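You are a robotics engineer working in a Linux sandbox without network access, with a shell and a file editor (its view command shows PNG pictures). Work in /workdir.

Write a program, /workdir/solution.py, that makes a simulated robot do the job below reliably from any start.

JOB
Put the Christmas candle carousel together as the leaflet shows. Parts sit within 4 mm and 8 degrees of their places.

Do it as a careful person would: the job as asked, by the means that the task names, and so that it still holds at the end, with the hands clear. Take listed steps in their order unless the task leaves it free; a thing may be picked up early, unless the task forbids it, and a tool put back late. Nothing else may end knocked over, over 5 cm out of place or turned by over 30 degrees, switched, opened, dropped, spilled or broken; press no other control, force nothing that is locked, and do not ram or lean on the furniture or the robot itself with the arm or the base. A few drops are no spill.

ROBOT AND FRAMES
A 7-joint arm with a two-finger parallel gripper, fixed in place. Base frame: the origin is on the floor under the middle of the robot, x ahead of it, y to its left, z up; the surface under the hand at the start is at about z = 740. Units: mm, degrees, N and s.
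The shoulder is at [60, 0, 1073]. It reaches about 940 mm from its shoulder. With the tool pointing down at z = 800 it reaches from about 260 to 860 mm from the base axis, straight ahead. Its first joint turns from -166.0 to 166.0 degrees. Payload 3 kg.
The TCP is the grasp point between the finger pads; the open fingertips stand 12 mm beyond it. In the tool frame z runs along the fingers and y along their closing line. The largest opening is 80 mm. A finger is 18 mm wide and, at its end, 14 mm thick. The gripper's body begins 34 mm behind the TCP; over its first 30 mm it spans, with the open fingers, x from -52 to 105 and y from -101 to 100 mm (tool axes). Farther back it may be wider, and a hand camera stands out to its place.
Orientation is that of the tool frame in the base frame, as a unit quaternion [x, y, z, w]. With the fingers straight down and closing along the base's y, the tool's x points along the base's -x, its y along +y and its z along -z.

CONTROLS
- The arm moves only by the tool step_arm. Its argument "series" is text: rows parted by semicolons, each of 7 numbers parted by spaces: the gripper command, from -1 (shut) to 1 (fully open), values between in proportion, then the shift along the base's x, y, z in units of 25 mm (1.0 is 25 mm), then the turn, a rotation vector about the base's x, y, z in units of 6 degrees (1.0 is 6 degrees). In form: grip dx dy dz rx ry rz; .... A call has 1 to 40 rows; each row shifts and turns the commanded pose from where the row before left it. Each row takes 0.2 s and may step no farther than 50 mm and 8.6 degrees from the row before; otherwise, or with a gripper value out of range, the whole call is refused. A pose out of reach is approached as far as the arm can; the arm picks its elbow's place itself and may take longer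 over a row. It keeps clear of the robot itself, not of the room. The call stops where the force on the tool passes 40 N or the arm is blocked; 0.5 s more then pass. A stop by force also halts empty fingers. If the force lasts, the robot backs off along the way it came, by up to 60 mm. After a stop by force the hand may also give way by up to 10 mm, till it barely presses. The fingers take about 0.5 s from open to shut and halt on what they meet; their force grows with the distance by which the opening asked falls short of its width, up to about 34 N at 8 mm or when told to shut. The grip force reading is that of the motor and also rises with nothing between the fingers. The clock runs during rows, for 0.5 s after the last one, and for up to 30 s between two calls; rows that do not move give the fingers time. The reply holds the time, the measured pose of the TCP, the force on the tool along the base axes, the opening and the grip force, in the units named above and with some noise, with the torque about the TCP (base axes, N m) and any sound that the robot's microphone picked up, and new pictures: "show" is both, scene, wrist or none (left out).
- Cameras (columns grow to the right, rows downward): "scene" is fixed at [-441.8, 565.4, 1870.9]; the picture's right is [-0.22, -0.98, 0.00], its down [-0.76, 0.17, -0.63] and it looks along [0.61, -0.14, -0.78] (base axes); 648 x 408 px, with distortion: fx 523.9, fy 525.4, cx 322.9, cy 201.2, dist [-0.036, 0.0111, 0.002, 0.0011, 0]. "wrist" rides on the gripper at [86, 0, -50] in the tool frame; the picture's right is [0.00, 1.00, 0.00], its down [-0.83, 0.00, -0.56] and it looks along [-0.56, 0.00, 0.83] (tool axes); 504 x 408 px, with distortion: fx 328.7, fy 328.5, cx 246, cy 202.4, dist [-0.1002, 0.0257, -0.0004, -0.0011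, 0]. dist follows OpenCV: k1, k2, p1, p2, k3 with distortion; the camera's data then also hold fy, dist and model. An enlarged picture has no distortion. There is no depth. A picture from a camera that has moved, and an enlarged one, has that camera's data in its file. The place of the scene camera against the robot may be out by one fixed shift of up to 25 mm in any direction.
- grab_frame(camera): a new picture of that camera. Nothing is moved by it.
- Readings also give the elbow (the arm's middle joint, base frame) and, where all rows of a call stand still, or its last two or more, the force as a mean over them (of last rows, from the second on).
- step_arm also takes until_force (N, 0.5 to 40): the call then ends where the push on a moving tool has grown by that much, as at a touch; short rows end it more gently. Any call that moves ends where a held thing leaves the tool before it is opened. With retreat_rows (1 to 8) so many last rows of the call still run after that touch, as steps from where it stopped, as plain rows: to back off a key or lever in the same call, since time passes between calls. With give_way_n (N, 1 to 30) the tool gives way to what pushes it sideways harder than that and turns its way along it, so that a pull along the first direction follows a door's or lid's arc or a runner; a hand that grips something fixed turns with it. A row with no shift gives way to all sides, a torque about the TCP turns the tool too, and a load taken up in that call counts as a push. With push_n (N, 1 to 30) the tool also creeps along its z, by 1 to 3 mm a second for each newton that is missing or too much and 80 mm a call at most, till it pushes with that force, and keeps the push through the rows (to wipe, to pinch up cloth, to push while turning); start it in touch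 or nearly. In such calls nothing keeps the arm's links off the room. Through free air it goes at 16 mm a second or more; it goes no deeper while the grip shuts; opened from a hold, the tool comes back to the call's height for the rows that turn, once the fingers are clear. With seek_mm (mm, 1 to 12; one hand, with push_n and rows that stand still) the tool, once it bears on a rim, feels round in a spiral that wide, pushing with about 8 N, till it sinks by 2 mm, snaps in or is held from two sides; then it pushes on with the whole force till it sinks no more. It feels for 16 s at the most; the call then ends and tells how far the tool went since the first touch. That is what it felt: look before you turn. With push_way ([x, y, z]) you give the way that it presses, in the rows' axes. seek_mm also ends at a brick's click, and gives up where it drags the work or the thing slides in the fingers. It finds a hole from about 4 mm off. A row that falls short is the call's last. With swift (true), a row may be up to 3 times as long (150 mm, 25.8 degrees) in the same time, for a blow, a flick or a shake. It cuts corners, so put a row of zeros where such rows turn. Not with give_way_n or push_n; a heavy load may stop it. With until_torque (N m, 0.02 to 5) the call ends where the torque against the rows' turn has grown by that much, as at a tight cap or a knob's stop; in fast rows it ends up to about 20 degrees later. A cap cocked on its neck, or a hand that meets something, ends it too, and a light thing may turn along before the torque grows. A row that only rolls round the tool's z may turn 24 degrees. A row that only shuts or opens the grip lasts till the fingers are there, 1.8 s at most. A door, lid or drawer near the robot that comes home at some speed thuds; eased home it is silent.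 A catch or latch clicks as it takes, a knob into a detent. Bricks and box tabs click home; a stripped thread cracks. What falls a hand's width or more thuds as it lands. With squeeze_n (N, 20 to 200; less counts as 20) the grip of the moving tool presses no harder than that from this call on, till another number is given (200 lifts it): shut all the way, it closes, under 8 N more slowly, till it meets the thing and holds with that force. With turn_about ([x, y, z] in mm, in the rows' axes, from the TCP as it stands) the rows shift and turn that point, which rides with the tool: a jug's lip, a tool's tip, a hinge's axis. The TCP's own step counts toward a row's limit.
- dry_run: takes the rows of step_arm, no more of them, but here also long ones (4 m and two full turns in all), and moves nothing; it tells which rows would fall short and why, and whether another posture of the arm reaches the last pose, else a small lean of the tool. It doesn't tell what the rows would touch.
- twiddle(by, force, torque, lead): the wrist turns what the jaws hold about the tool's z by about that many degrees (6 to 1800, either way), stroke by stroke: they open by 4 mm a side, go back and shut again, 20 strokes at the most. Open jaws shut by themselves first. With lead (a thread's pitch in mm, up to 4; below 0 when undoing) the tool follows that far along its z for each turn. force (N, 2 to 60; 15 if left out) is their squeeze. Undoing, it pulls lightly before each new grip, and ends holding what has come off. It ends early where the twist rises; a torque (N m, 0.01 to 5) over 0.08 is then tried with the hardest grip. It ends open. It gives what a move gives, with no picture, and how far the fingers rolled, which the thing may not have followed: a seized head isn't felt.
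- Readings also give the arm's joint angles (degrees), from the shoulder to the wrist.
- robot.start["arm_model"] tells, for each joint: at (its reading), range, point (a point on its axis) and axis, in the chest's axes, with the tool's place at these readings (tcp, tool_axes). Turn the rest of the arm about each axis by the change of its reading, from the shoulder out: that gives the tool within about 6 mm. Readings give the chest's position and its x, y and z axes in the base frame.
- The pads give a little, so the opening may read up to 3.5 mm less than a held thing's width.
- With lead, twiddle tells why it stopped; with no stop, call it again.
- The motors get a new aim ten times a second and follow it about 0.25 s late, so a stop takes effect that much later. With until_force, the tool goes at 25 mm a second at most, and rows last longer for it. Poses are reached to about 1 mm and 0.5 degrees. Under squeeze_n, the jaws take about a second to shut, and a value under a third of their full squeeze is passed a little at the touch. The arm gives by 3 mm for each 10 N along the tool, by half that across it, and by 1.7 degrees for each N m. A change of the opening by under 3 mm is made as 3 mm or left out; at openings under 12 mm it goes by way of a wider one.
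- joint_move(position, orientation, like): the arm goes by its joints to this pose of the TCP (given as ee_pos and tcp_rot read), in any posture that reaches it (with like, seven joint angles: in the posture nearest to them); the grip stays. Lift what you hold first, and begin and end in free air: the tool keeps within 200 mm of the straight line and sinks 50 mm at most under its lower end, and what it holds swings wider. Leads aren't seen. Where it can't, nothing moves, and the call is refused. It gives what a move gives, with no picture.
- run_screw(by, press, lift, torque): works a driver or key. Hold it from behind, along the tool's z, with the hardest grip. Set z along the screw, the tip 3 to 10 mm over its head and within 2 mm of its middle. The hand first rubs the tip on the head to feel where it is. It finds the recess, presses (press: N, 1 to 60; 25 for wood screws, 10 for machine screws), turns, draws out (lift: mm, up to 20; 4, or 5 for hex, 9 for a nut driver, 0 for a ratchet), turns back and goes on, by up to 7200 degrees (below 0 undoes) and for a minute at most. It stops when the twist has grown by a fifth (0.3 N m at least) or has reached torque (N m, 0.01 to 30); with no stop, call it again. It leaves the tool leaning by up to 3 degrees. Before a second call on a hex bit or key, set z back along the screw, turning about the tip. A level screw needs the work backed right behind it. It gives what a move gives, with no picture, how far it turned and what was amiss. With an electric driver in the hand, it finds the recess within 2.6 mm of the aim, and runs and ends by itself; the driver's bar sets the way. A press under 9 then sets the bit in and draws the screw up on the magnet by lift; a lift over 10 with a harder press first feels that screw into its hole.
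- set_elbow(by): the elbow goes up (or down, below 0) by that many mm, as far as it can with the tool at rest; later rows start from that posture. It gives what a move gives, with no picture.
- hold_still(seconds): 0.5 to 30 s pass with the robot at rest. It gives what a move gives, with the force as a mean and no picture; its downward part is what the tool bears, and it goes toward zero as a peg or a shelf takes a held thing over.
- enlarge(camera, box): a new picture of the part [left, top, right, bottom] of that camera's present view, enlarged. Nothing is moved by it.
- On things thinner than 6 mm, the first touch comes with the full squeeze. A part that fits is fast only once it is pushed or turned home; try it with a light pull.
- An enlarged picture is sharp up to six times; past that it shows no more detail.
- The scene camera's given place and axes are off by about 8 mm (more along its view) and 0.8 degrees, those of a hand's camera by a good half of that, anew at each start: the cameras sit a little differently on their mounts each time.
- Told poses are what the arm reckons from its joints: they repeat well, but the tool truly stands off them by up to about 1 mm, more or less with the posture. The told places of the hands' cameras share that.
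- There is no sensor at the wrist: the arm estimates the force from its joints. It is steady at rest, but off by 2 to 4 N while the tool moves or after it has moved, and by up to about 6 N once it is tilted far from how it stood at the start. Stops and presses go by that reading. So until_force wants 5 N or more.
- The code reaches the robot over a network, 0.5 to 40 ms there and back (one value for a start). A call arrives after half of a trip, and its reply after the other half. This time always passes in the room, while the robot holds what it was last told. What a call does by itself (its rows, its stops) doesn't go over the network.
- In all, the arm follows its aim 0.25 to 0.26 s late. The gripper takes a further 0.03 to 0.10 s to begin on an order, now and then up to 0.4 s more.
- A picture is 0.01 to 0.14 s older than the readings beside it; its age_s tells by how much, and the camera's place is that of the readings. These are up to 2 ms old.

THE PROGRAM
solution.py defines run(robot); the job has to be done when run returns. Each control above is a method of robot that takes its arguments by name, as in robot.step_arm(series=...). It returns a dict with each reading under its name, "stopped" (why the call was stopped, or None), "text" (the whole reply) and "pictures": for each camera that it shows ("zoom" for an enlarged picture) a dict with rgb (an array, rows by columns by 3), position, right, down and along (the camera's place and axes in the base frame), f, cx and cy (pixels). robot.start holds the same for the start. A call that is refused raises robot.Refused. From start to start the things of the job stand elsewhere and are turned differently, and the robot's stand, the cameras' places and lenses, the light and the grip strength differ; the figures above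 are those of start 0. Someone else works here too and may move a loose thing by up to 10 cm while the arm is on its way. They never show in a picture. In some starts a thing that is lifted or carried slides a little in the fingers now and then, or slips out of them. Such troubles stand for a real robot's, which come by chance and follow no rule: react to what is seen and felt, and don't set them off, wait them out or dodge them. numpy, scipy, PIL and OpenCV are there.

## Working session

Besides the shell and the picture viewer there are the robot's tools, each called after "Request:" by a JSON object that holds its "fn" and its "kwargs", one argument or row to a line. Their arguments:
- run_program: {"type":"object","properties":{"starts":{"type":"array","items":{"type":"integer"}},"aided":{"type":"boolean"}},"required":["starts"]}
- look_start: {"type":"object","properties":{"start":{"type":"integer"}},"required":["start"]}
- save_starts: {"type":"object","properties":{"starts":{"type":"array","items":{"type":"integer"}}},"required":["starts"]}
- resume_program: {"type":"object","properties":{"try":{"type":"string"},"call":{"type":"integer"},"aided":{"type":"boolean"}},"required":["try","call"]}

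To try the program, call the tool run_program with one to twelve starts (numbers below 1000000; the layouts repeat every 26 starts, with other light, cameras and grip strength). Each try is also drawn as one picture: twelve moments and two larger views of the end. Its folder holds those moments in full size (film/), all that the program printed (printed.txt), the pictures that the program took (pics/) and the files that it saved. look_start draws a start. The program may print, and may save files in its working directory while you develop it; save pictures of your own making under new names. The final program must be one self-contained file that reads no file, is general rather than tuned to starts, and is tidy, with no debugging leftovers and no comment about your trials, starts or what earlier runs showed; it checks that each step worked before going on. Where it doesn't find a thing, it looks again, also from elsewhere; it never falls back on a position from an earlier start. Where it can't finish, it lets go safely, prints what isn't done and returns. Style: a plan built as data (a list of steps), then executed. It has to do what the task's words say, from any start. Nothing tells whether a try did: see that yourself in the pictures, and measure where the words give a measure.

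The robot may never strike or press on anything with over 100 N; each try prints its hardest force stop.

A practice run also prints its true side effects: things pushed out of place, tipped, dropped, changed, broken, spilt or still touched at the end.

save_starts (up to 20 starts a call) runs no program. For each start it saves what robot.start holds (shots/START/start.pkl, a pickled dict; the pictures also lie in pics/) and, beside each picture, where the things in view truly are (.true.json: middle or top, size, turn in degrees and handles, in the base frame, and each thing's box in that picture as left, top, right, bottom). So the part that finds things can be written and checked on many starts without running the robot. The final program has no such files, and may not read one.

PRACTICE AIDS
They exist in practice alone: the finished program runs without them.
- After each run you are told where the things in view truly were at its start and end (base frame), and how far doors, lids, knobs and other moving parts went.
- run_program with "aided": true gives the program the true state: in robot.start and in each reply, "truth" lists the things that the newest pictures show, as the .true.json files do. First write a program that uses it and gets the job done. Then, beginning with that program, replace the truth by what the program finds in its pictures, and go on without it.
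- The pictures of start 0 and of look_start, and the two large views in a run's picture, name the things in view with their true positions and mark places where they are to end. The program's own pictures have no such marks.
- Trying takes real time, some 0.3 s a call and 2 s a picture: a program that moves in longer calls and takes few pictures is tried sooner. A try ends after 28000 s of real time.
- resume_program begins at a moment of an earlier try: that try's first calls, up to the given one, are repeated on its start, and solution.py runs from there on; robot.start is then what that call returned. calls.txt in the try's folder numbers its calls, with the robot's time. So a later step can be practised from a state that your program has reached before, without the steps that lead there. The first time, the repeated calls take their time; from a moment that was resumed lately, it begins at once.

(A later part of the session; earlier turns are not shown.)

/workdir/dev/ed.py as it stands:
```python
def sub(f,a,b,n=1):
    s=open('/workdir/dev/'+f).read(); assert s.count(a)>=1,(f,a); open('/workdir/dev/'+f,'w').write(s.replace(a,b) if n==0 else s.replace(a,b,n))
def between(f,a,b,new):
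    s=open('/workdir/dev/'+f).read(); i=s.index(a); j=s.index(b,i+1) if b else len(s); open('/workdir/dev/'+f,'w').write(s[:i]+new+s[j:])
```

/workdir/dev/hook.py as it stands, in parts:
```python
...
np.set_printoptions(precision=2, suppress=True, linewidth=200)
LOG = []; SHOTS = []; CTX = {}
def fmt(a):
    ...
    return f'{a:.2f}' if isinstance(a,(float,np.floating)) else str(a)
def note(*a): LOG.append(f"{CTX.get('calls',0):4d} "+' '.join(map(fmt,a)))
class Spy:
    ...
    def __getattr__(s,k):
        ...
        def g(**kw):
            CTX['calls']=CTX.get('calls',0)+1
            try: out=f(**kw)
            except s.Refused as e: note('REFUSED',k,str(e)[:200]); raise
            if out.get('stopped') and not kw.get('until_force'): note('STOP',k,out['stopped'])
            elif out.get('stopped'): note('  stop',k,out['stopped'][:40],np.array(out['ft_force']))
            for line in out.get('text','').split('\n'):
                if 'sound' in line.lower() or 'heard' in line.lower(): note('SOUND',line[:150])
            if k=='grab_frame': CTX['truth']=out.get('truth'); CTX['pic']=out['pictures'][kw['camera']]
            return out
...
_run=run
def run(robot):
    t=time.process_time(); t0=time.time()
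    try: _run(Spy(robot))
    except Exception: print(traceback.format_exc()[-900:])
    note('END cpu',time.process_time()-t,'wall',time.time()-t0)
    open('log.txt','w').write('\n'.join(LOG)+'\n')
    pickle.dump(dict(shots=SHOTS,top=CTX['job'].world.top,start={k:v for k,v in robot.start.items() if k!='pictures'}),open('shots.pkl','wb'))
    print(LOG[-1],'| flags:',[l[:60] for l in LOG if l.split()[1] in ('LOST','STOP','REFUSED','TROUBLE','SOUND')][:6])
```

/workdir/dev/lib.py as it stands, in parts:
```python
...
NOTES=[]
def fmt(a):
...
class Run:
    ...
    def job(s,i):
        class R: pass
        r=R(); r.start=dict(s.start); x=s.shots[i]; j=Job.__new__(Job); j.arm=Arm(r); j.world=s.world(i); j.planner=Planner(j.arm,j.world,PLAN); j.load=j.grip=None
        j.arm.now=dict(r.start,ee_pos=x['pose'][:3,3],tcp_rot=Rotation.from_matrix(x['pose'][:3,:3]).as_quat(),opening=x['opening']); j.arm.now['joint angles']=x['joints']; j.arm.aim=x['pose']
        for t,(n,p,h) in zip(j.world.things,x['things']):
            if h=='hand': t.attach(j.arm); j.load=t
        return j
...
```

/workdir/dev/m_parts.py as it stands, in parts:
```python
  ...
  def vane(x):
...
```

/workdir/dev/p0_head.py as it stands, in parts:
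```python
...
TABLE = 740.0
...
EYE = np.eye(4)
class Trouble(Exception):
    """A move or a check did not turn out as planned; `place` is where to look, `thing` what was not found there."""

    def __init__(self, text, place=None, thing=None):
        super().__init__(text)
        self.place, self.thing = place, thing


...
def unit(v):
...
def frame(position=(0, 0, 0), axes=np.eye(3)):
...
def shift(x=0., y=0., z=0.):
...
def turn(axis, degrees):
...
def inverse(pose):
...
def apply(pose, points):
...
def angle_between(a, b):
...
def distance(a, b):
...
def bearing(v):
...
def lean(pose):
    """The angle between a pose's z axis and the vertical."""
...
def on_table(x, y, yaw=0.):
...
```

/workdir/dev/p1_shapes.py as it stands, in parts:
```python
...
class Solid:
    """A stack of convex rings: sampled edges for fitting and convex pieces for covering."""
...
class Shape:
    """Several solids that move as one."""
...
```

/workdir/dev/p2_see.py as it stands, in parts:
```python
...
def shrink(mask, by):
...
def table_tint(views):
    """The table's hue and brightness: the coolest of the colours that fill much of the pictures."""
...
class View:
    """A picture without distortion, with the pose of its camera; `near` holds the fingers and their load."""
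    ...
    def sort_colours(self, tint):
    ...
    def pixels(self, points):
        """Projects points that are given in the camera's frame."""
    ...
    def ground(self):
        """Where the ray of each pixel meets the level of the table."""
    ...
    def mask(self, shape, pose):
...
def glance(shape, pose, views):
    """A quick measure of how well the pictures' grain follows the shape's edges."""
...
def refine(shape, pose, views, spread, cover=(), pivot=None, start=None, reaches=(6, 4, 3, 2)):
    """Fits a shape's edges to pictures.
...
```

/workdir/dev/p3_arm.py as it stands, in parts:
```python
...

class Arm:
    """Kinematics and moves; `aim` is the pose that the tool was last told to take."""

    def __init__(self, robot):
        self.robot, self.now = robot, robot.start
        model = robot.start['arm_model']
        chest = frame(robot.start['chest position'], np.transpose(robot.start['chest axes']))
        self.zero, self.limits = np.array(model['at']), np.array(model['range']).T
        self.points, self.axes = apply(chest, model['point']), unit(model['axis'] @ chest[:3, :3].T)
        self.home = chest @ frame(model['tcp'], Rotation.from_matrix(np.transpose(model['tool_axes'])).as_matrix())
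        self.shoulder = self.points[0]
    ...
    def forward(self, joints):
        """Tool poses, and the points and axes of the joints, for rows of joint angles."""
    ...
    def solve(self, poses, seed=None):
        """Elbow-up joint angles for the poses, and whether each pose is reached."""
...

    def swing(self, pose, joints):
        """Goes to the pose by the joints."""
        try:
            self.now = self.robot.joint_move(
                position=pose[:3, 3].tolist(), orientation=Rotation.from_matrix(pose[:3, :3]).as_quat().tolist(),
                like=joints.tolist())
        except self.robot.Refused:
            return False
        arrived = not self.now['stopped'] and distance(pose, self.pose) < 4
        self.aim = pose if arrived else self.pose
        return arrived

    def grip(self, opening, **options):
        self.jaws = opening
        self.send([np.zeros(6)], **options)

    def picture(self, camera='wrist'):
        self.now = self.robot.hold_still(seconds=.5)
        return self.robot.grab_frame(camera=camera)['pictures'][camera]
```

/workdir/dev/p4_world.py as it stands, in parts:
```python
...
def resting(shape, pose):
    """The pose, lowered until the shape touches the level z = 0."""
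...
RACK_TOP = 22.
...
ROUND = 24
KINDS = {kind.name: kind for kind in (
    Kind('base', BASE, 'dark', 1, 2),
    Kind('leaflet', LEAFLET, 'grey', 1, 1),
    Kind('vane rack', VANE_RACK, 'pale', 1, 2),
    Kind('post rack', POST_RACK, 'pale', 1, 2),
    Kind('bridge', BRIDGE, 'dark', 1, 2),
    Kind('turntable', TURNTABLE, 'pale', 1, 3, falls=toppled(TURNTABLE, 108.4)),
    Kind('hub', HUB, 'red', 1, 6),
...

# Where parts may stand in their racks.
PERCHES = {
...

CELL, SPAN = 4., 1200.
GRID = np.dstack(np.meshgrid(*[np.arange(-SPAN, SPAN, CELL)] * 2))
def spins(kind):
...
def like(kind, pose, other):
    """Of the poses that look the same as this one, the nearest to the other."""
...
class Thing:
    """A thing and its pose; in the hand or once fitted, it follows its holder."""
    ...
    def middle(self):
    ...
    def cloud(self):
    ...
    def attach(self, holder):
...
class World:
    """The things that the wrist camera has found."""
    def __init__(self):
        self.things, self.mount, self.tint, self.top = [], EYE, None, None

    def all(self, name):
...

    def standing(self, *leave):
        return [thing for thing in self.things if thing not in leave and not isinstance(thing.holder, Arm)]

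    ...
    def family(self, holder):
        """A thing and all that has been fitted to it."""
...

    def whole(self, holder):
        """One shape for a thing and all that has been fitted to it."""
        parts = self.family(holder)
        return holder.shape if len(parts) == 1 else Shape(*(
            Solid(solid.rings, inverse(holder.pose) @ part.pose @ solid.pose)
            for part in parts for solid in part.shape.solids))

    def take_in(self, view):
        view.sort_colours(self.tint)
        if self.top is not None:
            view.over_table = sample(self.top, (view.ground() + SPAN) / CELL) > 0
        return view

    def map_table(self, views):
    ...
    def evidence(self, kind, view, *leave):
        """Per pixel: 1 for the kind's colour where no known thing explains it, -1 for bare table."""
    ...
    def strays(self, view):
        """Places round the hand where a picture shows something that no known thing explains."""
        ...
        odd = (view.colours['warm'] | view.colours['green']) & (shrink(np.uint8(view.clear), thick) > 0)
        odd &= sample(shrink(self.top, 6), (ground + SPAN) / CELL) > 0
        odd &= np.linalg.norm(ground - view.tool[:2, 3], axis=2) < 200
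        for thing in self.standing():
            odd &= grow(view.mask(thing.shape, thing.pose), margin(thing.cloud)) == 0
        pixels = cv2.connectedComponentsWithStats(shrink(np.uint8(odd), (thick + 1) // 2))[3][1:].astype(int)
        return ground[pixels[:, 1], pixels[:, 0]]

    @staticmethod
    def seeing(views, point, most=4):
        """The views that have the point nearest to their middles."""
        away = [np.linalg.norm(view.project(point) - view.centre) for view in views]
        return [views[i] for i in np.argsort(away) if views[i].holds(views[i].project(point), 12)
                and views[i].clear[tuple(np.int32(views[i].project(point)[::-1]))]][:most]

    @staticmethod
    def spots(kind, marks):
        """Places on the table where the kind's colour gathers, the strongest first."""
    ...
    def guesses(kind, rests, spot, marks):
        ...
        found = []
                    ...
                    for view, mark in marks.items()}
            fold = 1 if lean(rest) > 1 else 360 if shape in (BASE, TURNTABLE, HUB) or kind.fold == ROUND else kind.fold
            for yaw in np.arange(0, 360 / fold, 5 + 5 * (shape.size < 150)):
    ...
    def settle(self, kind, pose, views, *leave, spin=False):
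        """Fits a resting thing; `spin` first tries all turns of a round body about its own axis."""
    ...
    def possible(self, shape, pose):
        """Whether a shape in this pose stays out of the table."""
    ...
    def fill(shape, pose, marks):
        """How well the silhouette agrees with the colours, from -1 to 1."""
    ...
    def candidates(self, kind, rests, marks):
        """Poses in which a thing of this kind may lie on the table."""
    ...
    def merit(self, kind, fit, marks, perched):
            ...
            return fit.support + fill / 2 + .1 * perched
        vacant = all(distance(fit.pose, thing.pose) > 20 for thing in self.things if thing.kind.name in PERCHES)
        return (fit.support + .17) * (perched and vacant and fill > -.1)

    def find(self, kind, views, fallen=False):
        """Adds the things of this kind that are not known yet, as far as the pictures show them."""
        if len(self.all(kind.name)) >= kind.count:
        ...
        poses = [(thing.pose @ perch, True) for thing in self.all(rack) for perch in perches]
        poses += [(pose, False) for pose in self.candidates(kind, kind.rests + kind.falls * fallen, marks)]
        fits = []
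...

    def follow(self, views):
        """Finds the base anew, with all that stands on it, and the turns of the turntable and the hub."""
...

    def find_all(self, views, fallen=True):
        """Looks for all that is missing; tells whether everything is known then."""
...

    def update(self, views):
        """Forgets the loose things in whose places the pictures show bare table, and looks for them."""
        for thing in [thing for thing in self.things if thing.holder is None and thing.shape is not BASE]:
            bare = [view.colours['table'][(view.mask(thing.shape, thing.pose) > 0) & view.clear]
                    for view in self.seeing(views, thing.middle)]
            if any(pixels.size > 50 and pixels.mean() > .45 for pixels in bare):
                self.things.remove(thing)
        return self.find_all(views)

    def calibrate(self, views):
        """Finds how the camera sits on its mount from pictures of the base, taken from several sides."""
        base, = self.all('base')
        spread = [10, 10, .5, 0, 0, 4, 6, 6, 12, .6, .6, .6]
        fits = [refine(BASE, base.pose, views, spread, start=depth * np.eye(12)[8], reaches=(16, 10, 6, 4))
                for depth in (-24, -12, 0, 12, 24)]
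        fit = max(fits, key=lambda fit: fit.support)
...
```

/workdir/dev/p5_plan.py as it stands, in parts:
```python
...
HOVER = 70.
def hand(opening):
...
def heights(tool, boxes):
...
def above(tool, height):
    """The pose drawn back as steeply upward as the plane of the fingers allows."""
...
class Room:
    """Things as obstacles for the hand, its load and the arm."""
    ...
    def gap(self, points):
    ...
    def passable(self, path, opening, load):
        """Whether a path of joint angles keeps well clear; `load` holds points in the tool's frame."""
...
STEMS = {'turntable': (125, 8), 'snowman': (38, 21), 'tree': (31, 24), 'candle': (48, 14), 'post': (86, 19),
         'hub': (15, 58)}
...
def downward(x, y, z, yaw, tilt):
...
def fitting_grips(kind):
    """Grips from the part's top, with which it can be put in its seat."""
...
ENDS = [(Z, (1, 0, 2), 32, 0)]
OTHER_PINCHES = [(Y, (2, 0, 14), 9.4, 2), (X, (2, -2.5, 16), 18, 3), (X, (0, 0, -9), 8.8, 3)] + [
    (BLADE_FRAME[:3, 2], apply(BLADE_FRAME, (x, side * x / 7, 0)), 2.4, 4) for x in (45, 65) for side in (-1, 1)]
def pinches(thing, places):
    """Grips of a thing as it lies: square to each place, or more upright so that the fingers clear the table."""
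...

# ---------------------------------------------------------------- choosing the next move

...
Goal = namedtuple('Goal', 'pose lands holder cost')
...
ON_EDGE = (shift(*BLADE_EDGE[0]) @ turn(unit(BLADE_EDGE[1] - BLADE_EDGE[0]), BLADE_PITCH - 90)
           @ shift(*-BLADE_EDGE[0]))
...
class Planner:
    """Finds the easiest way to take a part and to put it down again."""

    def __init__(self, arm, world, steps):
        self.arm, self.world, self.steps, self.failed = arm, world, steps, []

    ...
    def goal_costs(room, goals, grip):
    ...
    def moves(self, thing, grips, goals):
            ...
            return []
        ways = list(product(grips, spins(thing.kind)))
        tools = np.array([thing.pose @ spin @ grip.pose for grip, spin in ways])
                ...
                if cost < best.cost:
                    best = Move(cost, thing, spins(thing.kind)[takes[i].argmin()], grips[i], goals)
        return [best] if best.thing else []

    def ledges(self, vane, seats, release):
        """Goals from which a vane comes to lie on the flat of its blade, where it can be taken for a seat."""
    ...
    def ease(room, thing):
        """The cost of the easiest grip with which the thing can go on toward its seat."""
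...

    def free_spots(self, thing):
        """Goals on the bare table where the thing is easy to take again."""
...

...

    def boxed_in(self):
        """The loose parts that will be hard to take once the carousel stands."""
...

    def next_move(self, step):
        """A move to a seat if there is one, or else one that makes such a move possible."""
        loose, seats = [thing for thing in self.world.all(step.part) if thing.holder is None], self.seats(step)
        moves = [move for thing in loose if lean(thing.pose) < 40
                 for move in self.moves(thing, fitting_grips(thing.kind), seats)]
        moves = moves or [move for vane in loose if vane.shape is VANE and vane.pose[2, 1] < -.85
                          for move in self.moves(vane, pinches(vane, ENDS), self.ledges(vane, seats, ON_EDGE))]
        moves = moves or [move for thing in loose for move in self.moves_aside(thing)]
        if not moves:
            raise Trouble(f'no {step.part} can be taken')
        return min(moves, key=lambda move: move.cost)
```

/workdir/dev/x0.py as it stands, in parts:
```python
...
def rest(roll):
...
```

```bash
cd /workdir/dev; python3 - <<'E'
from ed import *
# ---- world
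between('p4_world.py','# Where parts may stand in their racks.','CELL, SPAN','''
def around(radius, height, *angles):
    return [turn(Z, angle) @ shift(radius, 0, height) for angle in angles]


# The steps of the leaflet. `seats` are in the holder's frame. A part goes in by `depth`; it is let go `short` of
# that and drops home.
Step = namedtuple('Step', 'part holder seats depth short', defaults=(.5,))
PLAN = [
    Step('turntable', 'base', [shift(z=24)], 33),
    Step('snowman', 'turntable', around(34, 8, 300), 10),
    Step('tree', 'turntable', around(34, 8, 60, 180), 10),
    Step('candle', 'base', around(78, 23.5, 90, 270), 15),
    Step('post', 'base', around(74, 21, 0, 180), 15),
    Step('bridge', 'base', [shift(z=110.5)], 60),
    Step('hub', 'base', [shift(z=144.5)], 27),
    Step('vane', 'hub', around(21.7, 18, *range(0, 360, 60)), 14, 8)]

# Where parts may stand in their racks.
PERCHES = {
    'candle': ('post rack', [shift(55 * k - 82.5, 0, 6) for k in range(4)]),
    'post': ('post rack', [shift(55 * k - 82.5, 0, 18.5) for k in range(4)]),
    'vane': ('vane rack', [shift(52 * k - 130, 0, RACK_TOP) @ turn(Z, side) @ turn(Y, 3)
                           for k in range(6) for side in (90, -90)])}

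''')
sub('p4_world.py','''    def standing(self''','''    def loose(self, name):
        return [thing for thing in self.all(name) if thing.holder is None]

    def seats(self, step):
        """The poses of a step's seats that are still empty."""
        taken = [thing.pose for thing in self.all(step.part) if isinstance(thing.holder, Thing)]
        return [holder.pose @ seat for holder in self.all(step.holder) for seat in step.seats
                if all(distance(holder.pose @ seat, other) > 12 for other in taken)]

    def standing(self''')
sub('p4_world.py',"vacant = all(distance(fit.pose, thing.pose) > 20 for thing in self.things if thing.kind.name in PERCHES)",
"vacant = all(distance(fit.pose, thing.pose) > 16 for thing in self.things if thing.kind.name in PERCHES)")
sub('p4_world.py','''        poses += [(pose, False) for pose in self.candidates(''','''        poses += [(seat, True) for step in PLAN if fallen and step.part == kind.name for seat in self.seats(step)]
        poses += [(pose, False) for pose in self.candidates(''')
between('p4_world.py','    def follow(','    def find_all','''    def spin(self, rotor, views):
        """Finds how the turntable or the hub is turned, with all that it carries."""
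        shape = self.whole(rotor)
        pose = max((rotor.pose @ turn(Z, angle) for angle in range(0, 360, 2)), key=lambda p: glance(shape, p, views))
        fit = refine(shape, pose, views, [1.5, 1.5, .4, .7, .7, 4], self.cover(*self.family(rotor)), pose)
        if fit.support > .45 and fit.count > 100:
            rotor.pose = fit.pose

    def follow(self, views):
        """Finds the base anew, with all that stands on it."""
        base, = self.all('base')
        marks = {view: self.evidence(base.kind, view, *self.family(base)) for view in views}
        before, fits = base.pose, []
        for base.pose in [before] + self.candidates(base.kind, [turn(Z, bearing(before[:3, 0]))], marks):
            fits.append(self.settle(base.kind, base.pose, views, base, spin=True))
        fit = max(fits, key=lambda fit: fit.support * (fit.count > 200))
        note('follow', fit.pose, fit.support, fit.count)
        base.pose = like(base.kind, fit.pose, before) if fit.support > .5 and fit.count > 200 else before
        for rotor in self.family(base):
            if rotor.shape in (TURNTABLE, HUB):
                self.spin(rotor, views)

''')
between('p4_world.py','    def update(','    def calibrate','''    def update(self, views):
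        """Fits the loose things anew, or forgets them where the table is bare, and looks for what is missing."""
        self.follow(views)
        for thing in [thing for thing in self.things if thing.holder is None and thing.shape is not BASE]:
            near = self.seeing(views, thing.middle)
            fit = self.settle(thing.kind, thing.pose, near, thing)
            bare = [view.colours['table'][(view.mask(thing.shape, thing.pose) > 0) & view.clear] for view in near]
            if fit.support > .55 and len(near) > 1:
                thing.pose = fit.pose
            elif any(pixels.size > 50 and pixels.mean() > .4 for pixels in bare):
                note('forget', thing.kind.name, thing.pose)
                self.things.remove(thing)
        return self.find_all(views)

''')
sub('p4_world.py',"self.things, self.mount, self.tint, self.top = [], EYE, None, None","self.things, self.mount, self.tint, self.top = [], EYE, None, None")
# ---- planner
between('p5_plan.py','    def __init__(self, arm, world, steps):','    @staticmethod\n    def goal_costs','''    def __init__(self, arm, world):
        self.arm, self.world, self.failed = arm, world, []

    def room(self, *leave, finished=False):
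        """The known things as obstacles; `finished` adds the carousel as it is going to stand."""
        things = [thing for thing in self.world.things if thing not in leave]
        if finished:
            poses = {'base': self.world.all('base')[0].pose}
            for step in PLAN:
                things += [Thing(KINDS[step.part], poses[step.holder] @ seat) for seat in step.seats]
                poses[step.part] = things[-1].pose
        return Room(self.arm, things)

    def seats(self, step):
        return [Goal(shift(z=step.short) @ seat @ spin, seat @ spin, self.world.all(step.holder)[0], 0)
                for seat in self.world.seats(step) for spin in spins(KINDS[step.part])]

''')
sub('p5_plan.py',"        ways = list(product(grips, spins(thing.kind)))","        turns = spins(thing.kind) if lean(thing.pose) < 40 else [EYE]\n        ways = list(product(grips, turns))")
sub('p5_plan.py',"spins(thing.kind)[takes[i].argmin()]","turns[takes[i].argmin()]")
sub('p5_plan.py','''# ---------------------------------------------------------------- choosing''','''def direct_grips(thing):
    """Grips with which a part can go from where it lies to its seat."""
    if lean(thing.pose) < 40:
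        return fitting_grips(thing.kind)
    if thing.kind.name not in STEMS:
        return []
    height, width = STEMS[thing.kind.name]
    return pinches(thing, [(Y, (0, 0, height), width, 0)])


# ---------------------------------------------------------------- choosing''')
between('p5_plan.py','    def free_spots(','    def boxed_in','''    def clearings(self, thing, rest, step):
        """Poses of a thing in the widest clearings near it, turned in steps of so many degrees."""
        room = self.room(thing, finished=True)
        spots = GRID[::8, ::8][shrink(self.world.top, 20)[::8, ::8] > 0]
        spots = spots[np.abs(np.linalg.norm(spots - self.arm.shoulder[:2], axis=1) - 550) < 170]
        merits = (np.minimum(cKDTree(room.points[:, :2]).query(spots)[0], 110)
                  - np.linalg.norm(spots - thing.middle[:2], axis=1) / 15)
        poses = [on_table(*spot, yaw) @ shift(*-apply(rest, thing.shape.middle)[:2]) @ rest
                 for spot, yaw in product(spots[np.argsort(-merits)[:4]], range(0, 360, step))]
        return [pose for pose in poses if room.gap(apply(pose, thing.shape.cloud)) > 25]

    def free_spots(self, thing):
        """Goals on the bare table where the thing is easy to take again."""
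        room = self.room(thing, finished=True)
        goals = [Goal(shift(z=.3) @ pose, pose, None, self.ease(room, Thing(thing.kind, pose)))
                 for pose in self.clearings(thing, thing.kind.rests[0], 30)]
        return [goal for goal in goals if goal.cost < np.inf]

    def any_spots(self, thing):
        """Goals on the bare table for a thing in whatever way it hangs in the hand."""
        return [Goal(shift(z=height) @ pose, pose, None, height) for height in (0, 8, 20, 40)
                for pose in self.clearings(thing, resting(thing.shape, frame(axes=thing.pose[:3, :3])), 45)]

    def moves_aside(self, thing):
        """Moves that put a thing where it is easier to take."""
        if thing.shape is not VANE:
            return self.moves(thing, direct_grips(thing), self.free_spots(thing))
        goals = self.free_spots(thing) if lean(thing.pose) > 55 else self.ledges(thing, [], EYE)
        return self.moves(thing, pinches(thing, ENDS + OTHER_PINCHES), goals)

    def neighbours(self, things):
        """The loose parts that stand close to any of these things."""
        return [other for step in PLAN for other in self.world.loose(step.part) if other not in things
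                and any(np.linalg.norm(other.middle - thing.middle) < 130 for thing in things)]

''')
between('p5_plan.py','    def next_move(',None,'''    def next_move(self, step):
        """A move to a seat if there is one, or else one that makes such a move possible."""
        loose, seats = self.world.loose(step.part), self.seats(step)
        loose = [thing for thing in loose if any(distance(thing.pose, seat.lands) < 25 for seat in seats)] or loose
        moves = [move for thing in loose for move in self.moves(thing, direct_grips(thing), seats)]
        moves = moves or [move for vane in loose if vane.shape is VANE and vane.pose[2, 1] < -.85
                          for move in self.moves(vane, pinches(vane, ENDS), self.ledges(vane, seats, ON_EDGE))]
        moves = moves or [move for thing in loose for move in self.moves_aside(thing)]
        moves = moves or [move for thing in self.neighbours(loose) for move in self.moves_aside(thing)]
        if not moves:
            raise Trouble(f'no {step.part} can be taken', loose[0].middle[:2] if loose else None)
        return min(moves, key=lambda move: move.cost)


''')
sub('p0_head.py','''`place` is where to look, `thing` what was not found there."""

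    def __init__(self, text, place=None, thing=None):
        super().__init__(text)
        self.place, self.thing = place, thing
''','''`place` is where to look for the reason."""

    def __init__(self, text, place=None):
        super().__init__(text)
        self.place = place
''')
E
cat > p6_job.py <<'E'
# ---------------------------------------------------------------- the job

# Views of the table: degrees off its middle, distance from the shoulder, slant and distance of the camera.
SURVEY = [(side, 480, 8, 440) for side in (45, 15, -15, -45)] + [(side, 760, 24, 460) for side in (-36, -12, 12, 36)]
SECOND_SURVEY = [(side, radius, 35, 420) for radius, sides in ((560, range(-54, 55, 27)), (800, range(45, -46, -18)))
                 for side in sides]
# Views of one place: heading, slant and distance of the camera.
ROUND_BASE = [(0, 34, 330), (-100, 34, 330), (-100, 10, 260), (0, 10, 260), (150, 10, 260), (150, 34, 330)]
ROUND_POINT = [(-110, 28, 380), (0, 10, 380), (110, 28, 380)]
# Offsets with which a part is tried in its seat; the first axis is the one along which the camera judges worst.
NUDGES = [(0, 0), (1.4, 0), (-1.4, 0), (0, 1.4), (0, -1.4), (2.8, 0), (-2.8, 0)]


class Job:
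    """Carries out the steps, looking before and after each move."""

    def __init__(self, robot):
        self.arm, self.world = Arm(robot), World()
        self.planner = Planner(self.arm, self.world)
        self.load = self.grip = None
        self.examined = []
        wrist = View(robot.start['pictures']['wrist'], self.arm.pose, self.arm.opening)
        self.camera = inverse(wrist.tool) @ wrist.pose
        self.heading = self.table_heading(View(robot.start['pictures']['scene'], self.arm.pose, self.arm.opening))

    def table_heading(self, scene):
        scene.sort_colours(table_tint([scene]))
        _, labels, sizes, _ = cv2.connectedComponentsWithStats(np.uint8(scene.colours['table']))
        top = scene.ground()[labels == 1 + sizes[1:, cv2.CC_STAT_AREA].argmax()]
        return bearing(cv2.minAreaRect(np.float32(top))[0] - self.arm.shoulder[:2])

    def lost(self, thing, text):
        """Forgets where a thing is, and gives the trouble to raise."""
        self.world.things.remove(thing)
        return Trouble(f'the {thing.kind.name} {text}', thing.middle[:2])

    # ---- moving

    def check_load(self):
        if self.load and self.arm.now['stopped']:
            self.arm.wait(1)
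        if self.load and self.arm.opening < min(self.grip.width / 2, 3):
            thing, self.load = self.load, None
            raise self.lost(thing, 'slipped out of the fingers')

    def carried(self):
        """Points of the load in the tool's frame."""
        return apply(self.load.local, self.load.shape.cloud[::3]) if self.load else np.zeros((1, 3))

    def line(self, tool, speed=150., **options):
        free = self.arm.line(tool, speed, **options)
        self.check_load()
        return free

    def raised(self, tool, joints, lift):
        """A reachable pose that much higher, drawn toward the shoulder if need be, with its joint angles."""
        inward = unit((self.arm.shoulder - tool[:3, 3]) * (1, 1, 0))
        poses = [shift(*lift * (Z + share * inward)) @ tool for share in (0, .2, .4, .7)]
        joints, reached = self.arm.solve(poses, joints)
        return (poses[reached.argmax()], joints[reached.argmax()]) if reached.any() else (None, None)

    def travel(self, tool):
        """Goes to a pose on the lowest way that clears everything."""
        arm, room, load = self.arm, self.planner.room(self.load), self.carried()
        ends = [(arm.aim, arm.joints), (tool, arm.solve([tool])[0][0])]
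        lowest = [min(heights(pose, hand(arm.opening)).min(), apply(pose, load)[:, 2].min() - TABLE)
                  for pose, _ in ends]
        for level in range(70, 400, 40):
            (first, start), (last, end) = (self.raised(*end, max(0, level - low)) for end, low in zip(ends, lowest))
            if first is not None and last is not None and room.passable(between(start, end, 3), arm.opening, load):
                break
        else:
            raise Trouble('there is no clear way')
        arrived = distance(first, arm.aim) < 1 or self.line(first)
        for joints in between(start, end, 50)[1:]:
            arrived = arrived and arm.swing(joints)
            self.check_load()
        if not arrived or distance(tool, arm.aim) > 1 and not self.line(tool):
            raise Trouble('the arm was stopped on its way')

    # ---- looking

    def look(self):
        """Takes a picture, and sees in it how the load lies in the hand."""
        view = View(self.arm.picture(), self.arm.pose, self.arm.opening)
        view.pose = view.pose @ self.world.mount
        self.check_load()
        if self.load:
            self.sight_load(view)
            view.near.append((self.load.shape, self.load.pose))
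        return view if self.world.tint is None else self.world.take_in(view)

    def look_at(self, target, heading, slant, reach):
        """Pictures of a point, from as near the given side as the arm can get: one, or none."""
        heading += bearing(target - self.arm.shoulder)
        tools = [shift(*target) @ turn(Z, heading + aside) @ turn(Y, -slant - more)
                 @ frame((0, 0, reach + farther), np.c_[Y, X, -Z]) @ inverse(self.camera)
                 for farther in (0, 100) for more in (0, 12, 24) for aside in (0, 25, -25, 60, -60)]
        joints, reached = self.arm.solve(tools)
        room = self.planner.room(self.load)
        for tool, angles in zip(np.array(tools)[reached], joints[reached]):
            if room.passable(angles[None], 80, self.carried()):
                self.travel(tool)
                if not self.load and self.arm.jaws < 79:
                    self.arm.grip(80)
                return [self.look()]
        return []

    def look_round(self, target, ways):
        return [view for way in ways for view in self.look_at(target, *way)]

    def sweep(self, places):
        centre = on_table(*self.arm.shoulder[:2], self.heading)
        return [view for side, radius, slant, reach in places
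                for view in self.look_at(apply(centre @ turn(Z, side), (radius, 0, 0)), 0, slant, reach)]

    def survey(self):
        """Finds the table and the base, calibrates the camera on the base, and then finds the rest."""
        world = self.world
        world.things, world.mount = [], EYE
        self.line(shift(z=max(0, TABLE + 350 - self.arm.aim[2, 3])) @ self.arm.aim)
        views = self.sweep(SURVEY)
        world.map_table(views)
        for name in ('base', 'leaflet', 'turntable'):
            world.find(KINDS[name], views)
        close = [view for base in world.all('base') for view in self.look_round(base.middle, ROUND_BASE)]
        if not close or not world.calibrate(close):
            return False
        views += close
        for view in views:
            view.pose = view.pose @ world.mount
        world.things = world.all('base')
        world.map_table(views)
        if not world.find_all(views, fallen=False):
            world.find_all(views + self.sweep(SECOND_SURVEY))
        return True

    def search(self, place):
        """Looks round a place, and then all over the table, until nothing is missing."""
        views = self.look_round(np.r_[place, TABLE + 10], ROUND_POINT)
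        for places in (SURVEY, SECOND_SURVEY):
            if views and self.world.update(views):
                return
            views += self.sweep(places)
        self.world.update(views)

    def check_room(self, view):
        """Raises a trouble where something unknown is seen round the hand."""
        for place in self.world.strays(view):
            if all(np.linalg.norm(place - other) > 60 for other in self.examined):
                self.examined.append(place)
                raise Trouble('something has been moved', place)

    def sight(self, thing, views, spread, starts, pivot):
        """Fits a thing, with all that it carries, near its known pose; tells whether the pictures bear that out."""
        shape, cover, fits = self.world.whole(thing), self.world.cover(*self.world.family(thing)), []
        for start in starts:
            pose = pivot @ start @ inverse(pivot) @ thing.pose
            fit = refine(shape, pose, views, spread, cover, pivot @ start, reaches=(12, 8, 5, 3, 2))
            fits.append(fit._replace(support=fit.support - .04 * bool(fits)))
            if fits[0].support > .57:
                break
        fit = max(fits, key=lambda fit: fit.support)
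        note('  sight', thing.kind.name, fit.pose, fit.support, fit.count, len(fits))
        if fit.support > .4:
            thing.pose = fit.pose
        return fit.support > .4

    def sight_loose(self, thing, view):
        starts = [shift(x, y) for x, y in ((0, 0), (5, 0), (-5, 0), (0, 5), (0, -5))]
        pivot = frame(thing.middle) @ turn(Z, bearing(thing.pose[:3, 0]))
        spread = [4, 4, .3, .3, .3, 5 * (thing.kind.fold != ROUND or lean(thing.pose) > 40)]
        if thing.shape is VANE:
            starts += [turn(Z, 10), turn(Z, -10), turn(X, 10), turn(X, -10)]
            pivot[:3, 3], spread = thing.pose[:3, 3], [4, 4, .7, 2.5, 2, 5]
        if not self.sight(thing, [view], spread, starts, pivot) or self.world.fill(
                thing.shape, thing.pose, {view: self.world.evidence(thing.kind, view, thing)}) < -.1:
            raise self.lost(thing, 'is not where it was')
        if thing.shape in (TURNTABLE, HUB):
            self.world.spin(thing, [view])

    def sight_load(self, view):
        down = self.arm.pose[:3, :3].T @ -Z
        starts = [shift(*slide * down) @ turn(Y, angle) for slide in (0, 5, 10, 16) for angle in (0, 12, -12, 24, -24)]
        starts += [turn(X, roll) @ turn(Y, angle) for roll in (14, -14, 28, -28) for angle in (0, 10, -10)]
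        self.sight(self.load, [view], [1.5, .5, 3, 2, 4, 3], starts, self.arm.pose)

    def sight_holder(self, holder, view):
        spread = [3, 3, .3, 0, 0, 1] if holder.shape is BASE else [1.5, 1.5, .5, .7, .7, 3]
        return self.sight(holder, [view], spread, [turn(Z, angle) for angle in (0, 7, -7)], holder.pose)

    def sight_fitted(self, thing, views):
        spread = [1.5, 1.5, 2, 2, 2, 5 * (thing.kind.fold != ROUND)]
        return self.sight(thing, views, spread, [shift(z=height) for height in (0, 4, 8)], frame(thing.pose[:3, 3]))

    # ---- handling

    def take(self, move):
        """Picks a part up; declines if it is found too far from where the move was planned for."""
        arm, thing, grip = self.arm, move.thing, move.grip
        planned = thing.pose @ move.spin
        arm.grip(grip.opening)
        self.travel(above(planned @ grip.pose, HOVER))
        view = self.look()
        self.sight_loose(thing, view)
        self.check_room(view)
        thing.pose = like(thing.kind, thing.pose, planned)
        if distance(planned, thing.pose) > 6 or angle_between(planned, thing.pose) > 10:
            return False
        tool = thing.pose @ grip.pose
        if self.line(above(tool, 40)) and self.line(tool, 25, until_force=10):
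            arm.grip(0, squeeze_n=grip.squeeze)
            note('  gripped', arm.opening, arm.pose)
            if max(grip.width - 4, 1) < arm.opening < grip.width + 5:
                self.load, self.grip = thing, grip
                thing.attach(arm)
                self.line(above(tool, 25), 50)
                self.line(above(tool, HOVER))
                self.look()
                return True
            arm.grip(grip.opening)
        self.planner.failed.append(tool)
        self.line(above(tool, HOVER))
        raise Trouble(f'the {thing.kind.name} could not be gripped', thing.middle[:2])

    def choose(self, goals):
        """The easiest goal for the part as it really lies in the hand, or None."""
        grip = self.grip._replace(pose=inverse(self.load.local))
        costs = self.planner.goal_costs(self.planner.room(self.load), goals, grip)
        return goals[costs.argmin()] if (costs < np.inf).any() else None

    def let_go(self, pose):
        thing, self.load = self.load, None
        self.arm.grip(max(self.grip.width, self.arm.opening) + 7)
        thing.holder, thing.local = None, pose
        self.line(above(self.arm.aim, 25), 50)
        self.line(above(self.arm.aim, HOVER - 25))

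    def set_down(self, goal):
        def tool(height):
            return shift(z=height) @ goal.pose @ inverse(self.load.local)

        self.travel(tool(45))
        self.check_room(self.look())
        if self.choose([goal]):
            self.line(tool(12))
            self.line(tool(0), 15, until_force=7)
            self.let_go(goal.lands)

    def insert(self, step, goal):
        """Puts the part in the hand in its seat, and sees where it has come to rest."""
        thing, holder = self.load, goal.holder
        seat = inverse(holder.pose) @ goal.lands

        def tool(height):
            return shift(z=height) @ holder.pose @ seat @ inverse(thing.local)

        def align():
            view = self.look()
            if not self.sight_holder(holder, view):
                raise Trouble(f'the {holder.kind.name} is not where it was', holder.pose[:2, 3])
            return view

        self.travel(tool(step.depth + 35))
        self.check_room(align())
        if not self.choose([goal._replace(pose=shift(z=step.short) @ holder.pose @ seat)]):
            return
        for nudge in NUDGES:
            self.line(tool(step.depth + 10), 60)
            offset = shift(*apply(turn(Z, bearing(align().pose[:3, 1])), (*nudge, 0)))
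            self.line(offset @ tool(step.depth + 3), 60)
            self.line(offset @ tool(step.short), 15, until_force=7)
            left = self.arm.pose[2, 3] - tool(step.short)[2, 3]
            note('  inserted', left, np.array(nudge), np.array(self.arm.now['ft_force']), self.arm.pose)
            if left < 2:
                break
        else:
            self.line(tool(step.depth + 35), 60)
            self.unload()
            raise Trouble(f'the {step.part} does not go in', holder.pose[:2, 3])
        self.let_go(holder.pose @ seat)
        views = [self.look()]
        self.sight_holder(holder, views[0])
        thing.pose = holder.pose @ seat
        if not (self.sight_fitted(thing, views) and self.seat_of(thing, step) is not None):
            if not self.sight_fitted(thing, views + self.look_round(thing.middle, ROUND_POINT)):
                raise self.lost(thing, 'is not in its seat')
        if thing.shape in (TURNTABLE, HUB):
            self.world.spin(thing, views)

    def seat_of(self, thing, step):
        """The empty seat in which a loose part rests, or None."""
        for seat in self.world.seats(step):
            note('  seat', distance(seat, thing.pose), lean(inverse(seat) @ thing.pose)) if distance(seat, thing.pose) < 12 else 0
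            if distance(seat, thing.pose) < 3.5 and lean(inverse(seat) @ thing.pose) < 6:
                return seat
        return None

    def unload(self):
        """Puts the part in the hand down, if possible where it is easy to take again."""
        planner, thing = self.planner, self.load
        goal = self.choose(planner.free_spots(thing))
        if not goal and thing.shape is VANE:
            goal = self.choose(planner.ledges(thing, [], EYE))
        goal = goal or self.choose(planner.any_spots(thing))
        if not goal:
            raise Trouble(f'there is no place for the {thing.kind.name}')
        note('unload', goal.pose)
        self.set_down(goal)

    def carry_out(self, move, step=None):
        """Takes a part and brings it to the best of the move's goals."""
        note('move', move.thing.kind.name, move.grip.width, move.cost, move.thing.pose, 'tool', move.thing.pose @ move.spin @ move.grip.pose)
        if self.take(move):
            self.deliver(move.goals, step)

    def deliver(self, goals, step):
        goal = self.choose(goals)
        if not goal:
            self.unload()
        elif goal.holder:
            self.insert(step, goal)
        else:
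            self.set_down(goal)

    # ---- steps; each of these makes one move and tells whether its aim has been reached

    def clear(self):
        """Puts aside the parts that the carousel would box in."""
        if self.load:
            self.unload()
            return False
        for thing in self.planner.boxed_in():
            for move in self.planner.moves_aside(thing):
                self.carry_out(move)
                return False
        return True

    def advance(self, step):
        for thing in self.world.loose(step.part):
            seat = self.seat_of(thing, step)
            if seat is not None:
                if thing.shape is not VANE:
                    thing.pose = seat @ turn(Z, bearing((inverse(seat) @ thing.pose)[:3, 0]))
                thing.attach(self.world.all(step.holder)[0])
                print(f'Fitted: {step.part}')
        if self.load:
            self.deliver(self.planner.seats(step) if self.load.kind.name == step.part else [], step)
        elif self.world.seats(step):
            self.carry_out(self.planner.next_move(step), step)
        else:
            return True
        return False

    def inspect(self):
        """Looks at the carousel from all round, and forgets the parts that are not seen in their seats."""
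        world, (base,) = self.world, self.world.all('base')
        views = self.look_round(base.middle + 70 * Z, ROUND_POINT)
        world.follow(views)
        for thing in world.family(base)[1:]:
            fit = world.settle(thing.kind, thing.pose, views, thing)
            note('inspect', thing.kind.name, fit.support, fit.count, distance(fit.pose, thing.pose))
            if fit.count > 60 and fit.support < .3 and world.family(thing) == [thing]:
                world.things.remove(thing)
        return True

    def persist(self, tries, action, *arguments):
        """Repeats an action until it reaches its aim, looking round after each trouble; tells whether it did."""
        place = None
        for _ in range(tries):
            try:
                if place is not None and self.world.all('base'):
                    self.search(place)
                place = None
                if action(*arguments):
                    return True
            except Trouble as trouble:
                note('TROUBLE', trouble)
                print(f'Looking again: {trouble}')
                place = self.arm.aim[:2, 3] if trouble.place is None else trouble.place
        return False

    def withdraw(self):
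        """Puts down what the hand holds and lifts the hand clear."""
        if self.load:
            self.unload()
            return False
        if self.arm.aim[2, 3] < TABLE + 300:
            self.travel(on_table(*self.arm.shoulder[:2], self.heading) @ downward(450, 0, 350, 0, 0))
        return True


def run(robot):
    job = Job(robot)
    if job.persist(3, job.survey):
        job.persist(10, job.clear)
        for _ in range(2):
            if not all(job.persist(10 + 6 * len(step.seats), job.advance, step) for step in PLAN):
                break
            if job.persist(2, job.inspect) and not any(job.world.seats(step) for step in PLAN):
                break
    job.persist(5, job.withdraw)
    left = [step.part for step in PLAN if job.world.seats(step) or not job.world.all(step.holder)]
    print(f'Not done: {", ".join(left)}' if left else 'The carousel is put together.')
E
python3 - <<'E'
from ed import *
between('p3_arm.py','    def swing(','    def grip(','''    def swing(self, joints):
        """Goes to a posture by the joints, or in short straight lines where that is refused."""
        poses = self.forward(between(self.joints, joints, 6))[0]
        try:
            self.now = self.robot.joint_move(
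                position=poses[-1, :3, 3].tolist(), like=joints.tolist(),
                orientation=Rotation.from_matrix(poses[-1, :3, :3]).as_quat().tolist())
        except self.robot.Refused:
            return all(self.line(pose) for pose in poses[1:])
        arrived = not self.now['stopped'] and distance(poses[-1], self.pose) < 4
        self.aim = poses[-1] if arrived else self.pose
        return arrived

''')
sub('p3_arm.py','''    def picture(self, camera='wrist'):
        self.now = self.robot.hold_still(seconds=.5)
        return self.robot.grab_frame(camera=camera)['pictures'][camera]
''','''    def wait(self, seconds):
        self.now = self.robot.hold_still(seconds=seconds)

    def picture(self):
        self.wait(.5)
        return self.robot.grab_frame(camera='wrist')['pictures']['wrist']
''')
sub('p3_arm.py','''

class Arm:''','''

def between(start, end, step):
    """Postures from one to another, with no joint turning by more than the step."""
    return np.linspace(start, end, int(np.abs(end - start).max() / step) + 2)


class Arm:''')
sub('p6_job.py',"for joints in between(start, end, 50)[1:]:","for joints in np.linspace(start, end, int(np.abs(end - start)[:6].max() / 50) + 2)[1:]:")
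sub('lib.py',"Planner(j.arm,j.world,PLAN); j.load=j.grip=None","Planner(j.arm,j.world); j.load=j.grip=None; j.examined=[]")
sub('hook.py',"""    print(LOG[-1],'| flags:',[l[:60] for l in LOG if l.split()[1] in ('LOST','STOP','REFUSED','TROUBLE','SOUND')][:6])""",
"""    print(LOG[-1],'|',OUT[-1:],'| flags:',[l[:60].strip() for l in LOG if l.split()[1] in ('STOP','REFUSED','TROUBLE','SOUND')][:8])""")
sub('hook.py',"    try: _run(Spy(robot))\n    except Exception: print(traceback.format_exc()[-900:])","""    global print
    say=print; print=lambda *a: OUT.append(' '.join(map(str,a)))
    try: _run(Spy(robot))
    except Exception: OUT.append(traceback.format_exc()[-700:])
    print=say""")
sub('hook.py',"LOG = [];","OUT = []; LOG = [];")
sub('hook.py',"def note(*a): LOG","def note(*a): LOG")
E
cat p_test.py | head -30; python3 build.py
```

```text
from lib import *
ims={}
class R:
    def __init__(s,st): s.start=st
def dry(j,s):
    W=j.world; out=[]; t=time.time()
    def apply_move(m,tag):
        c=j.planner.goal_costs(j.planner.room(m.thing),m.goals,m.grip); g=m.goals[c.argmin()]
        if not g.holder or m.thing.shape is VANE or m.cost>6: out.append(f"{tag}{'' if g.holder else '^' if g.lands[2,3]>750 else '*'}{m.grip.width:.0f}:{m.cost:.0f}/{lean(m.thing.pose@m.spin@m.grip.pose@DOWN):.0f}")
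        m.thing.holder=g.holder; m.thing.pose=g.lands; return g
    for x in j.planner.boxed_in():
        ms=j.planner.moves_aside(x)
        if ms: apply_move(min(ms,key=lambda m:m.cost),'early-'+x.kind.name[:1])
        else: out.append('early-none')
    for step in PLAN:
        for k in range(4):
            try: m=j.planner.next_move(step)
            except Trouble as e:
                L=[x for x in W.all(step.part) if x.holder is None]; out.append('FAIL '+' '.join(fmt(x.pose) for x in L)); ims[s]=topview(W,L,.4); break
            if apply_move(m,step.part[:1]).holder: break
        else: out.append('LOOP')
    print(s,round(time.time()-t),'s:',' '.join(out),flush=True)
if __name__=='__main__':
  for s in eval(sys.argv[1]):
    d,T,V=load(s); j=Job(R(d['start'])); W=j.world; W.map_table(V[:9])
    W.things=[Thing(KINDS[n],p) for n,p in pickle.load(open(f'w{s}.pkl','rb'))]; dry(j,s)
  if ims: mont(list(ims.values()),3,labels=list(ims))
1642 lines
```

```bash
cd /workdir/dev; python3 - <<'E'
from ed import *
sub('p_test.py',"    for step in PLAN:\n","    for step in [s for s in PLAN for _ in s.seats]:\n")
sub('p_test.py',"m.thing.holder=g.holder; m.thing.pose=g.lands; return g","m.thing.holder=g.holder; m.thing.pose=g.lands; return g")
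E
cat > t.py <<'E'
from lib import *
for n,idx in (('016_start22',(21,26,39,54,62,68,69,76,77,100,101,108)),('016_start3',(106,108))):
    r=Run(n)
    for i in idx:
        j=r.job(i); W=j.world; v=r.view(i); NOTES.clear(); t=time.time()
        if not j.load: continue
        if i==108 and n.endswith('3'):
            for a,b in zip(W.things,r.world(106).things):
                if a.holder is not j.arm: a.local=b.local
        j.sight_load(v); v.near.append((j.load.shape,j.load.pose)); W.take_in(v)
        h,=W.all([s for s in PLAN if s.part==j.load.kind.name][0].holder); j.sight_holder(h,v)
        print(n,i,NOTES[-1],round(time.time()-t,1),W.strays(v))
r=Run('016_start22'); j=r.job(102); W=j.world; vs=[r.view(102),r.view(94)]; t=time.time(); NOTES.clear(); print(W.update(vs[:1]),time.time()-t, NOTES[:5], fmt(W.all('hub')[0].pose))
E
python3 t.py; python3 p_test.py "[0,12]"
```

```text
016_start22 21   sight turntable (412.5 504.7 763.9|140.3 -0.1 -0.1) 0.74 629 1 0.1 []
016_start22 26   sight turntable (412.3 504.8 763.8|140.7 0.1 -0.2) 0.71 758 1 0.1 []
016_start22 39   sight base (412.0 504.4 740.0|140.0 0.0 0.0) 0.61 1447 1 0.2 []
016_start22 54   sight base (410.3 504.4 739.8|140.2 0.0 0.0) 0.54 1199 3 0.3 []
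016_start22 62   sight base (412.0 504.3 740.0|139.8 0.0 0.0) 0.56 74 3 0.1 []
016_start22 68   sight base (411.5 504.5 740.2|140.0 0.0 0.0) 0.60 1867 1 0.2 []
016_start22 69   sight base (411.5 504.4 740.0|140.0 0.0 0.0) 0.59 1899 1 0.2 []
016_start22 76   sight hub (411.8 504.4 883.6|137.4 0.2 0.5) 0.68 135 1 0.1 []
016_start22 77   sight hub (412.1 505.3 883.4|137.9 -0.1 0.7) 0.68 203 1 0.1 []
016_start22 100   sight hub (413.8 504.0 883.5|138.3 -0.5 -0.8) 0.61 710 1 0.1 []
016_start22 101   sight hub (413.7 503.8 883.6|137.3 0.0 -0.2) 0.55 687 3 0.2 []
016_start22 108   sight hub (411.6 504.8 884.0|138.6 0.4 -1.1) 0.54 677 3 0.2 []
016_start3 106   sight hub (427.1 442.2 883.2|134.2 1.2 -0.7) 0.58 549 1 0.1 []
016_start3 108   sight hub (429.0 441.9 882.7|132.6 -0.0 0.2) 0.58 356 1 0.1 []
True 0.7110567092895508 ['follow (412.8 504.7 740.0|139.8 -0.2 0.1) 0.72 439'] (414.0 504.0 883.4|138.6 0.9 -1.0)
0 79 s: early-b*28:12/36 early-v*32:10/0 v9:0/3 v^32:6/12 v9:1/28 v^32:6/12 v9:1/28 v^32:8/12 v9:3/30 v*2:10/23 v^32:7/0 v9:3/30 v*9:14/0 v^32:8/0 v9:4/28
12 53 s: early-v*2:10/28 v9:0/3 v^32:7/0 v9:4/31 v^32:7/0 v9:4/31 v^32:8/0 v9:3/28 v^18:11/18 v9:5/30 FAIL (916.4 217.0 745.6|-78.2 -9.4 -89.9)
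```

```bash
cd /workdir/dev; python3 - <<'E'
from ed import *
between('p4_world.py','    def whole(','    def take_in','''    def rigid(self, holder):
        """A thing and the fitted parts that cannot turn against it."""
        return [holder] + [part for part in self.things if part.holder is holder and part.shape not in ROTORS]

    def whole(self, holder):
        """One shape for a thing and those parts."""
        parts = self.rigid(holder)
        return holder.shape if len(parts) == 1 else Shape(*(
            Solid(solid.rings, inverse(holder.pose) @ part.pose @ solid.pose)
            for part in parts for solid in part.shape.solids))

''')
sub('p4_world.py',"CELL, SPAN =","ROTORS = (TURNTABLE, HUB)\nCELL, SPAN =")
sub('p4_world.py',"self.cover(*self.family(rotor)), pose)","self.cover(*self.rigid(rotor)), pose)")
sub('p4_world.py',"rotor.shape in (TURNTABLE, HUB)","rotor.shape in ROTORS")
sub('p4_world.py',"in (BASE, TURNTABLE, HUB)","in (BASE, *ROTORS)",0)
sub('p6_job.py',"in (TURNTABLE, HUB)","in ROTORS",0)
sub('p6_job.py',"self.world.cover(*self.world.family(thing)), []","self.world.cover(*self.world.rigid(thing)), []")
E
cat > t.py <<'E'
from lib import *
from p_test import R
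d,T,V=load(12); j=Job(R(d['start'])); W=j.world; W.map_table(V[:9])
W.things=[Thing(KINDS[n],p) for n,p in pickle.load(open(f'w12.pkl','rb'))]
v=max(W.all('vane'),key=lambda t:t.pose[0,3]); room=j.planner.room()
G=pinches(v,ENDS+OTHER_PINCHES); 
for g in G:
    T=v.pose@g.pose; c=room.costs([T],g.opening)[0]; ok=j.arm.solve([T])[1][0]
    if ok: print(g.width,fmt(T),round(g.cost,1),c, j.arm.solve([above(T,70)])[1][0], j.arm.solve([above(T,40)])[1][0])
print(len(j.planner.free_spots(v)), j.planner.moves_aside(v)[0][:1] if j.planner.moves_aside(v) else None)
E
python3 t.py
```

```text
8.8 (907.3 215.1 756.5|11.8 -36.0 180.0) 7.6 inf True True
8.8 (905.9 214.8 756.5|11.8 -36.0 180.0) 8.4 inf True True
8.8 (908.3 215.3 756.6|11.8 -36.0 180.0) 9.2 inf True True
8.8 (904.9 214.6 756.5|11.8 -36.0 180.0) 8.3 inf True True
8.8 (906.1 214.8 756.3|11.8 -46.0 180.0) 8.4 inf True True
8.8 (904.3 214.4 756.3|11.8 -46.0 180.0) 9.2 inf True True
8.8 (906.4 214.9 756.6|11.8 -46.0 180.0) 10.0 inf True True
8.8 (904.1 214.4 756.3|11.8 -46.0 180.0) 9.2 inf True True
8.8 (907.3 215.1 756.5|-168.2 36.0 -180.0) 7.6 inf True True
8.8 (905.9 214.8 756.5|-168.2 36.0 -180.0) 8.4 inf True True
8.8 (904.9 214.6 756.5|-168.2 36.0 -180.0) 8.3 inf True True
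8.8 (908.3 215.3 756.6|-168.2 36.0 -180.0) 9.2 inf True True
8.8 (906.1 214.8 756.3|-168.2 46.0 -180.0) 8.4 inf True True
8.8 (904.3 214.4 756.3|-168.2 46.0 -180.0) 9.2 inf True True
8.8 (904.1 214.4 756.3|-168.2 46.0 -180.0) 9.2 inf True True
8.8 (906.4 214.9 756.6|-168.2 46.0 -180.0) 10.0 inf True True
39 None
```

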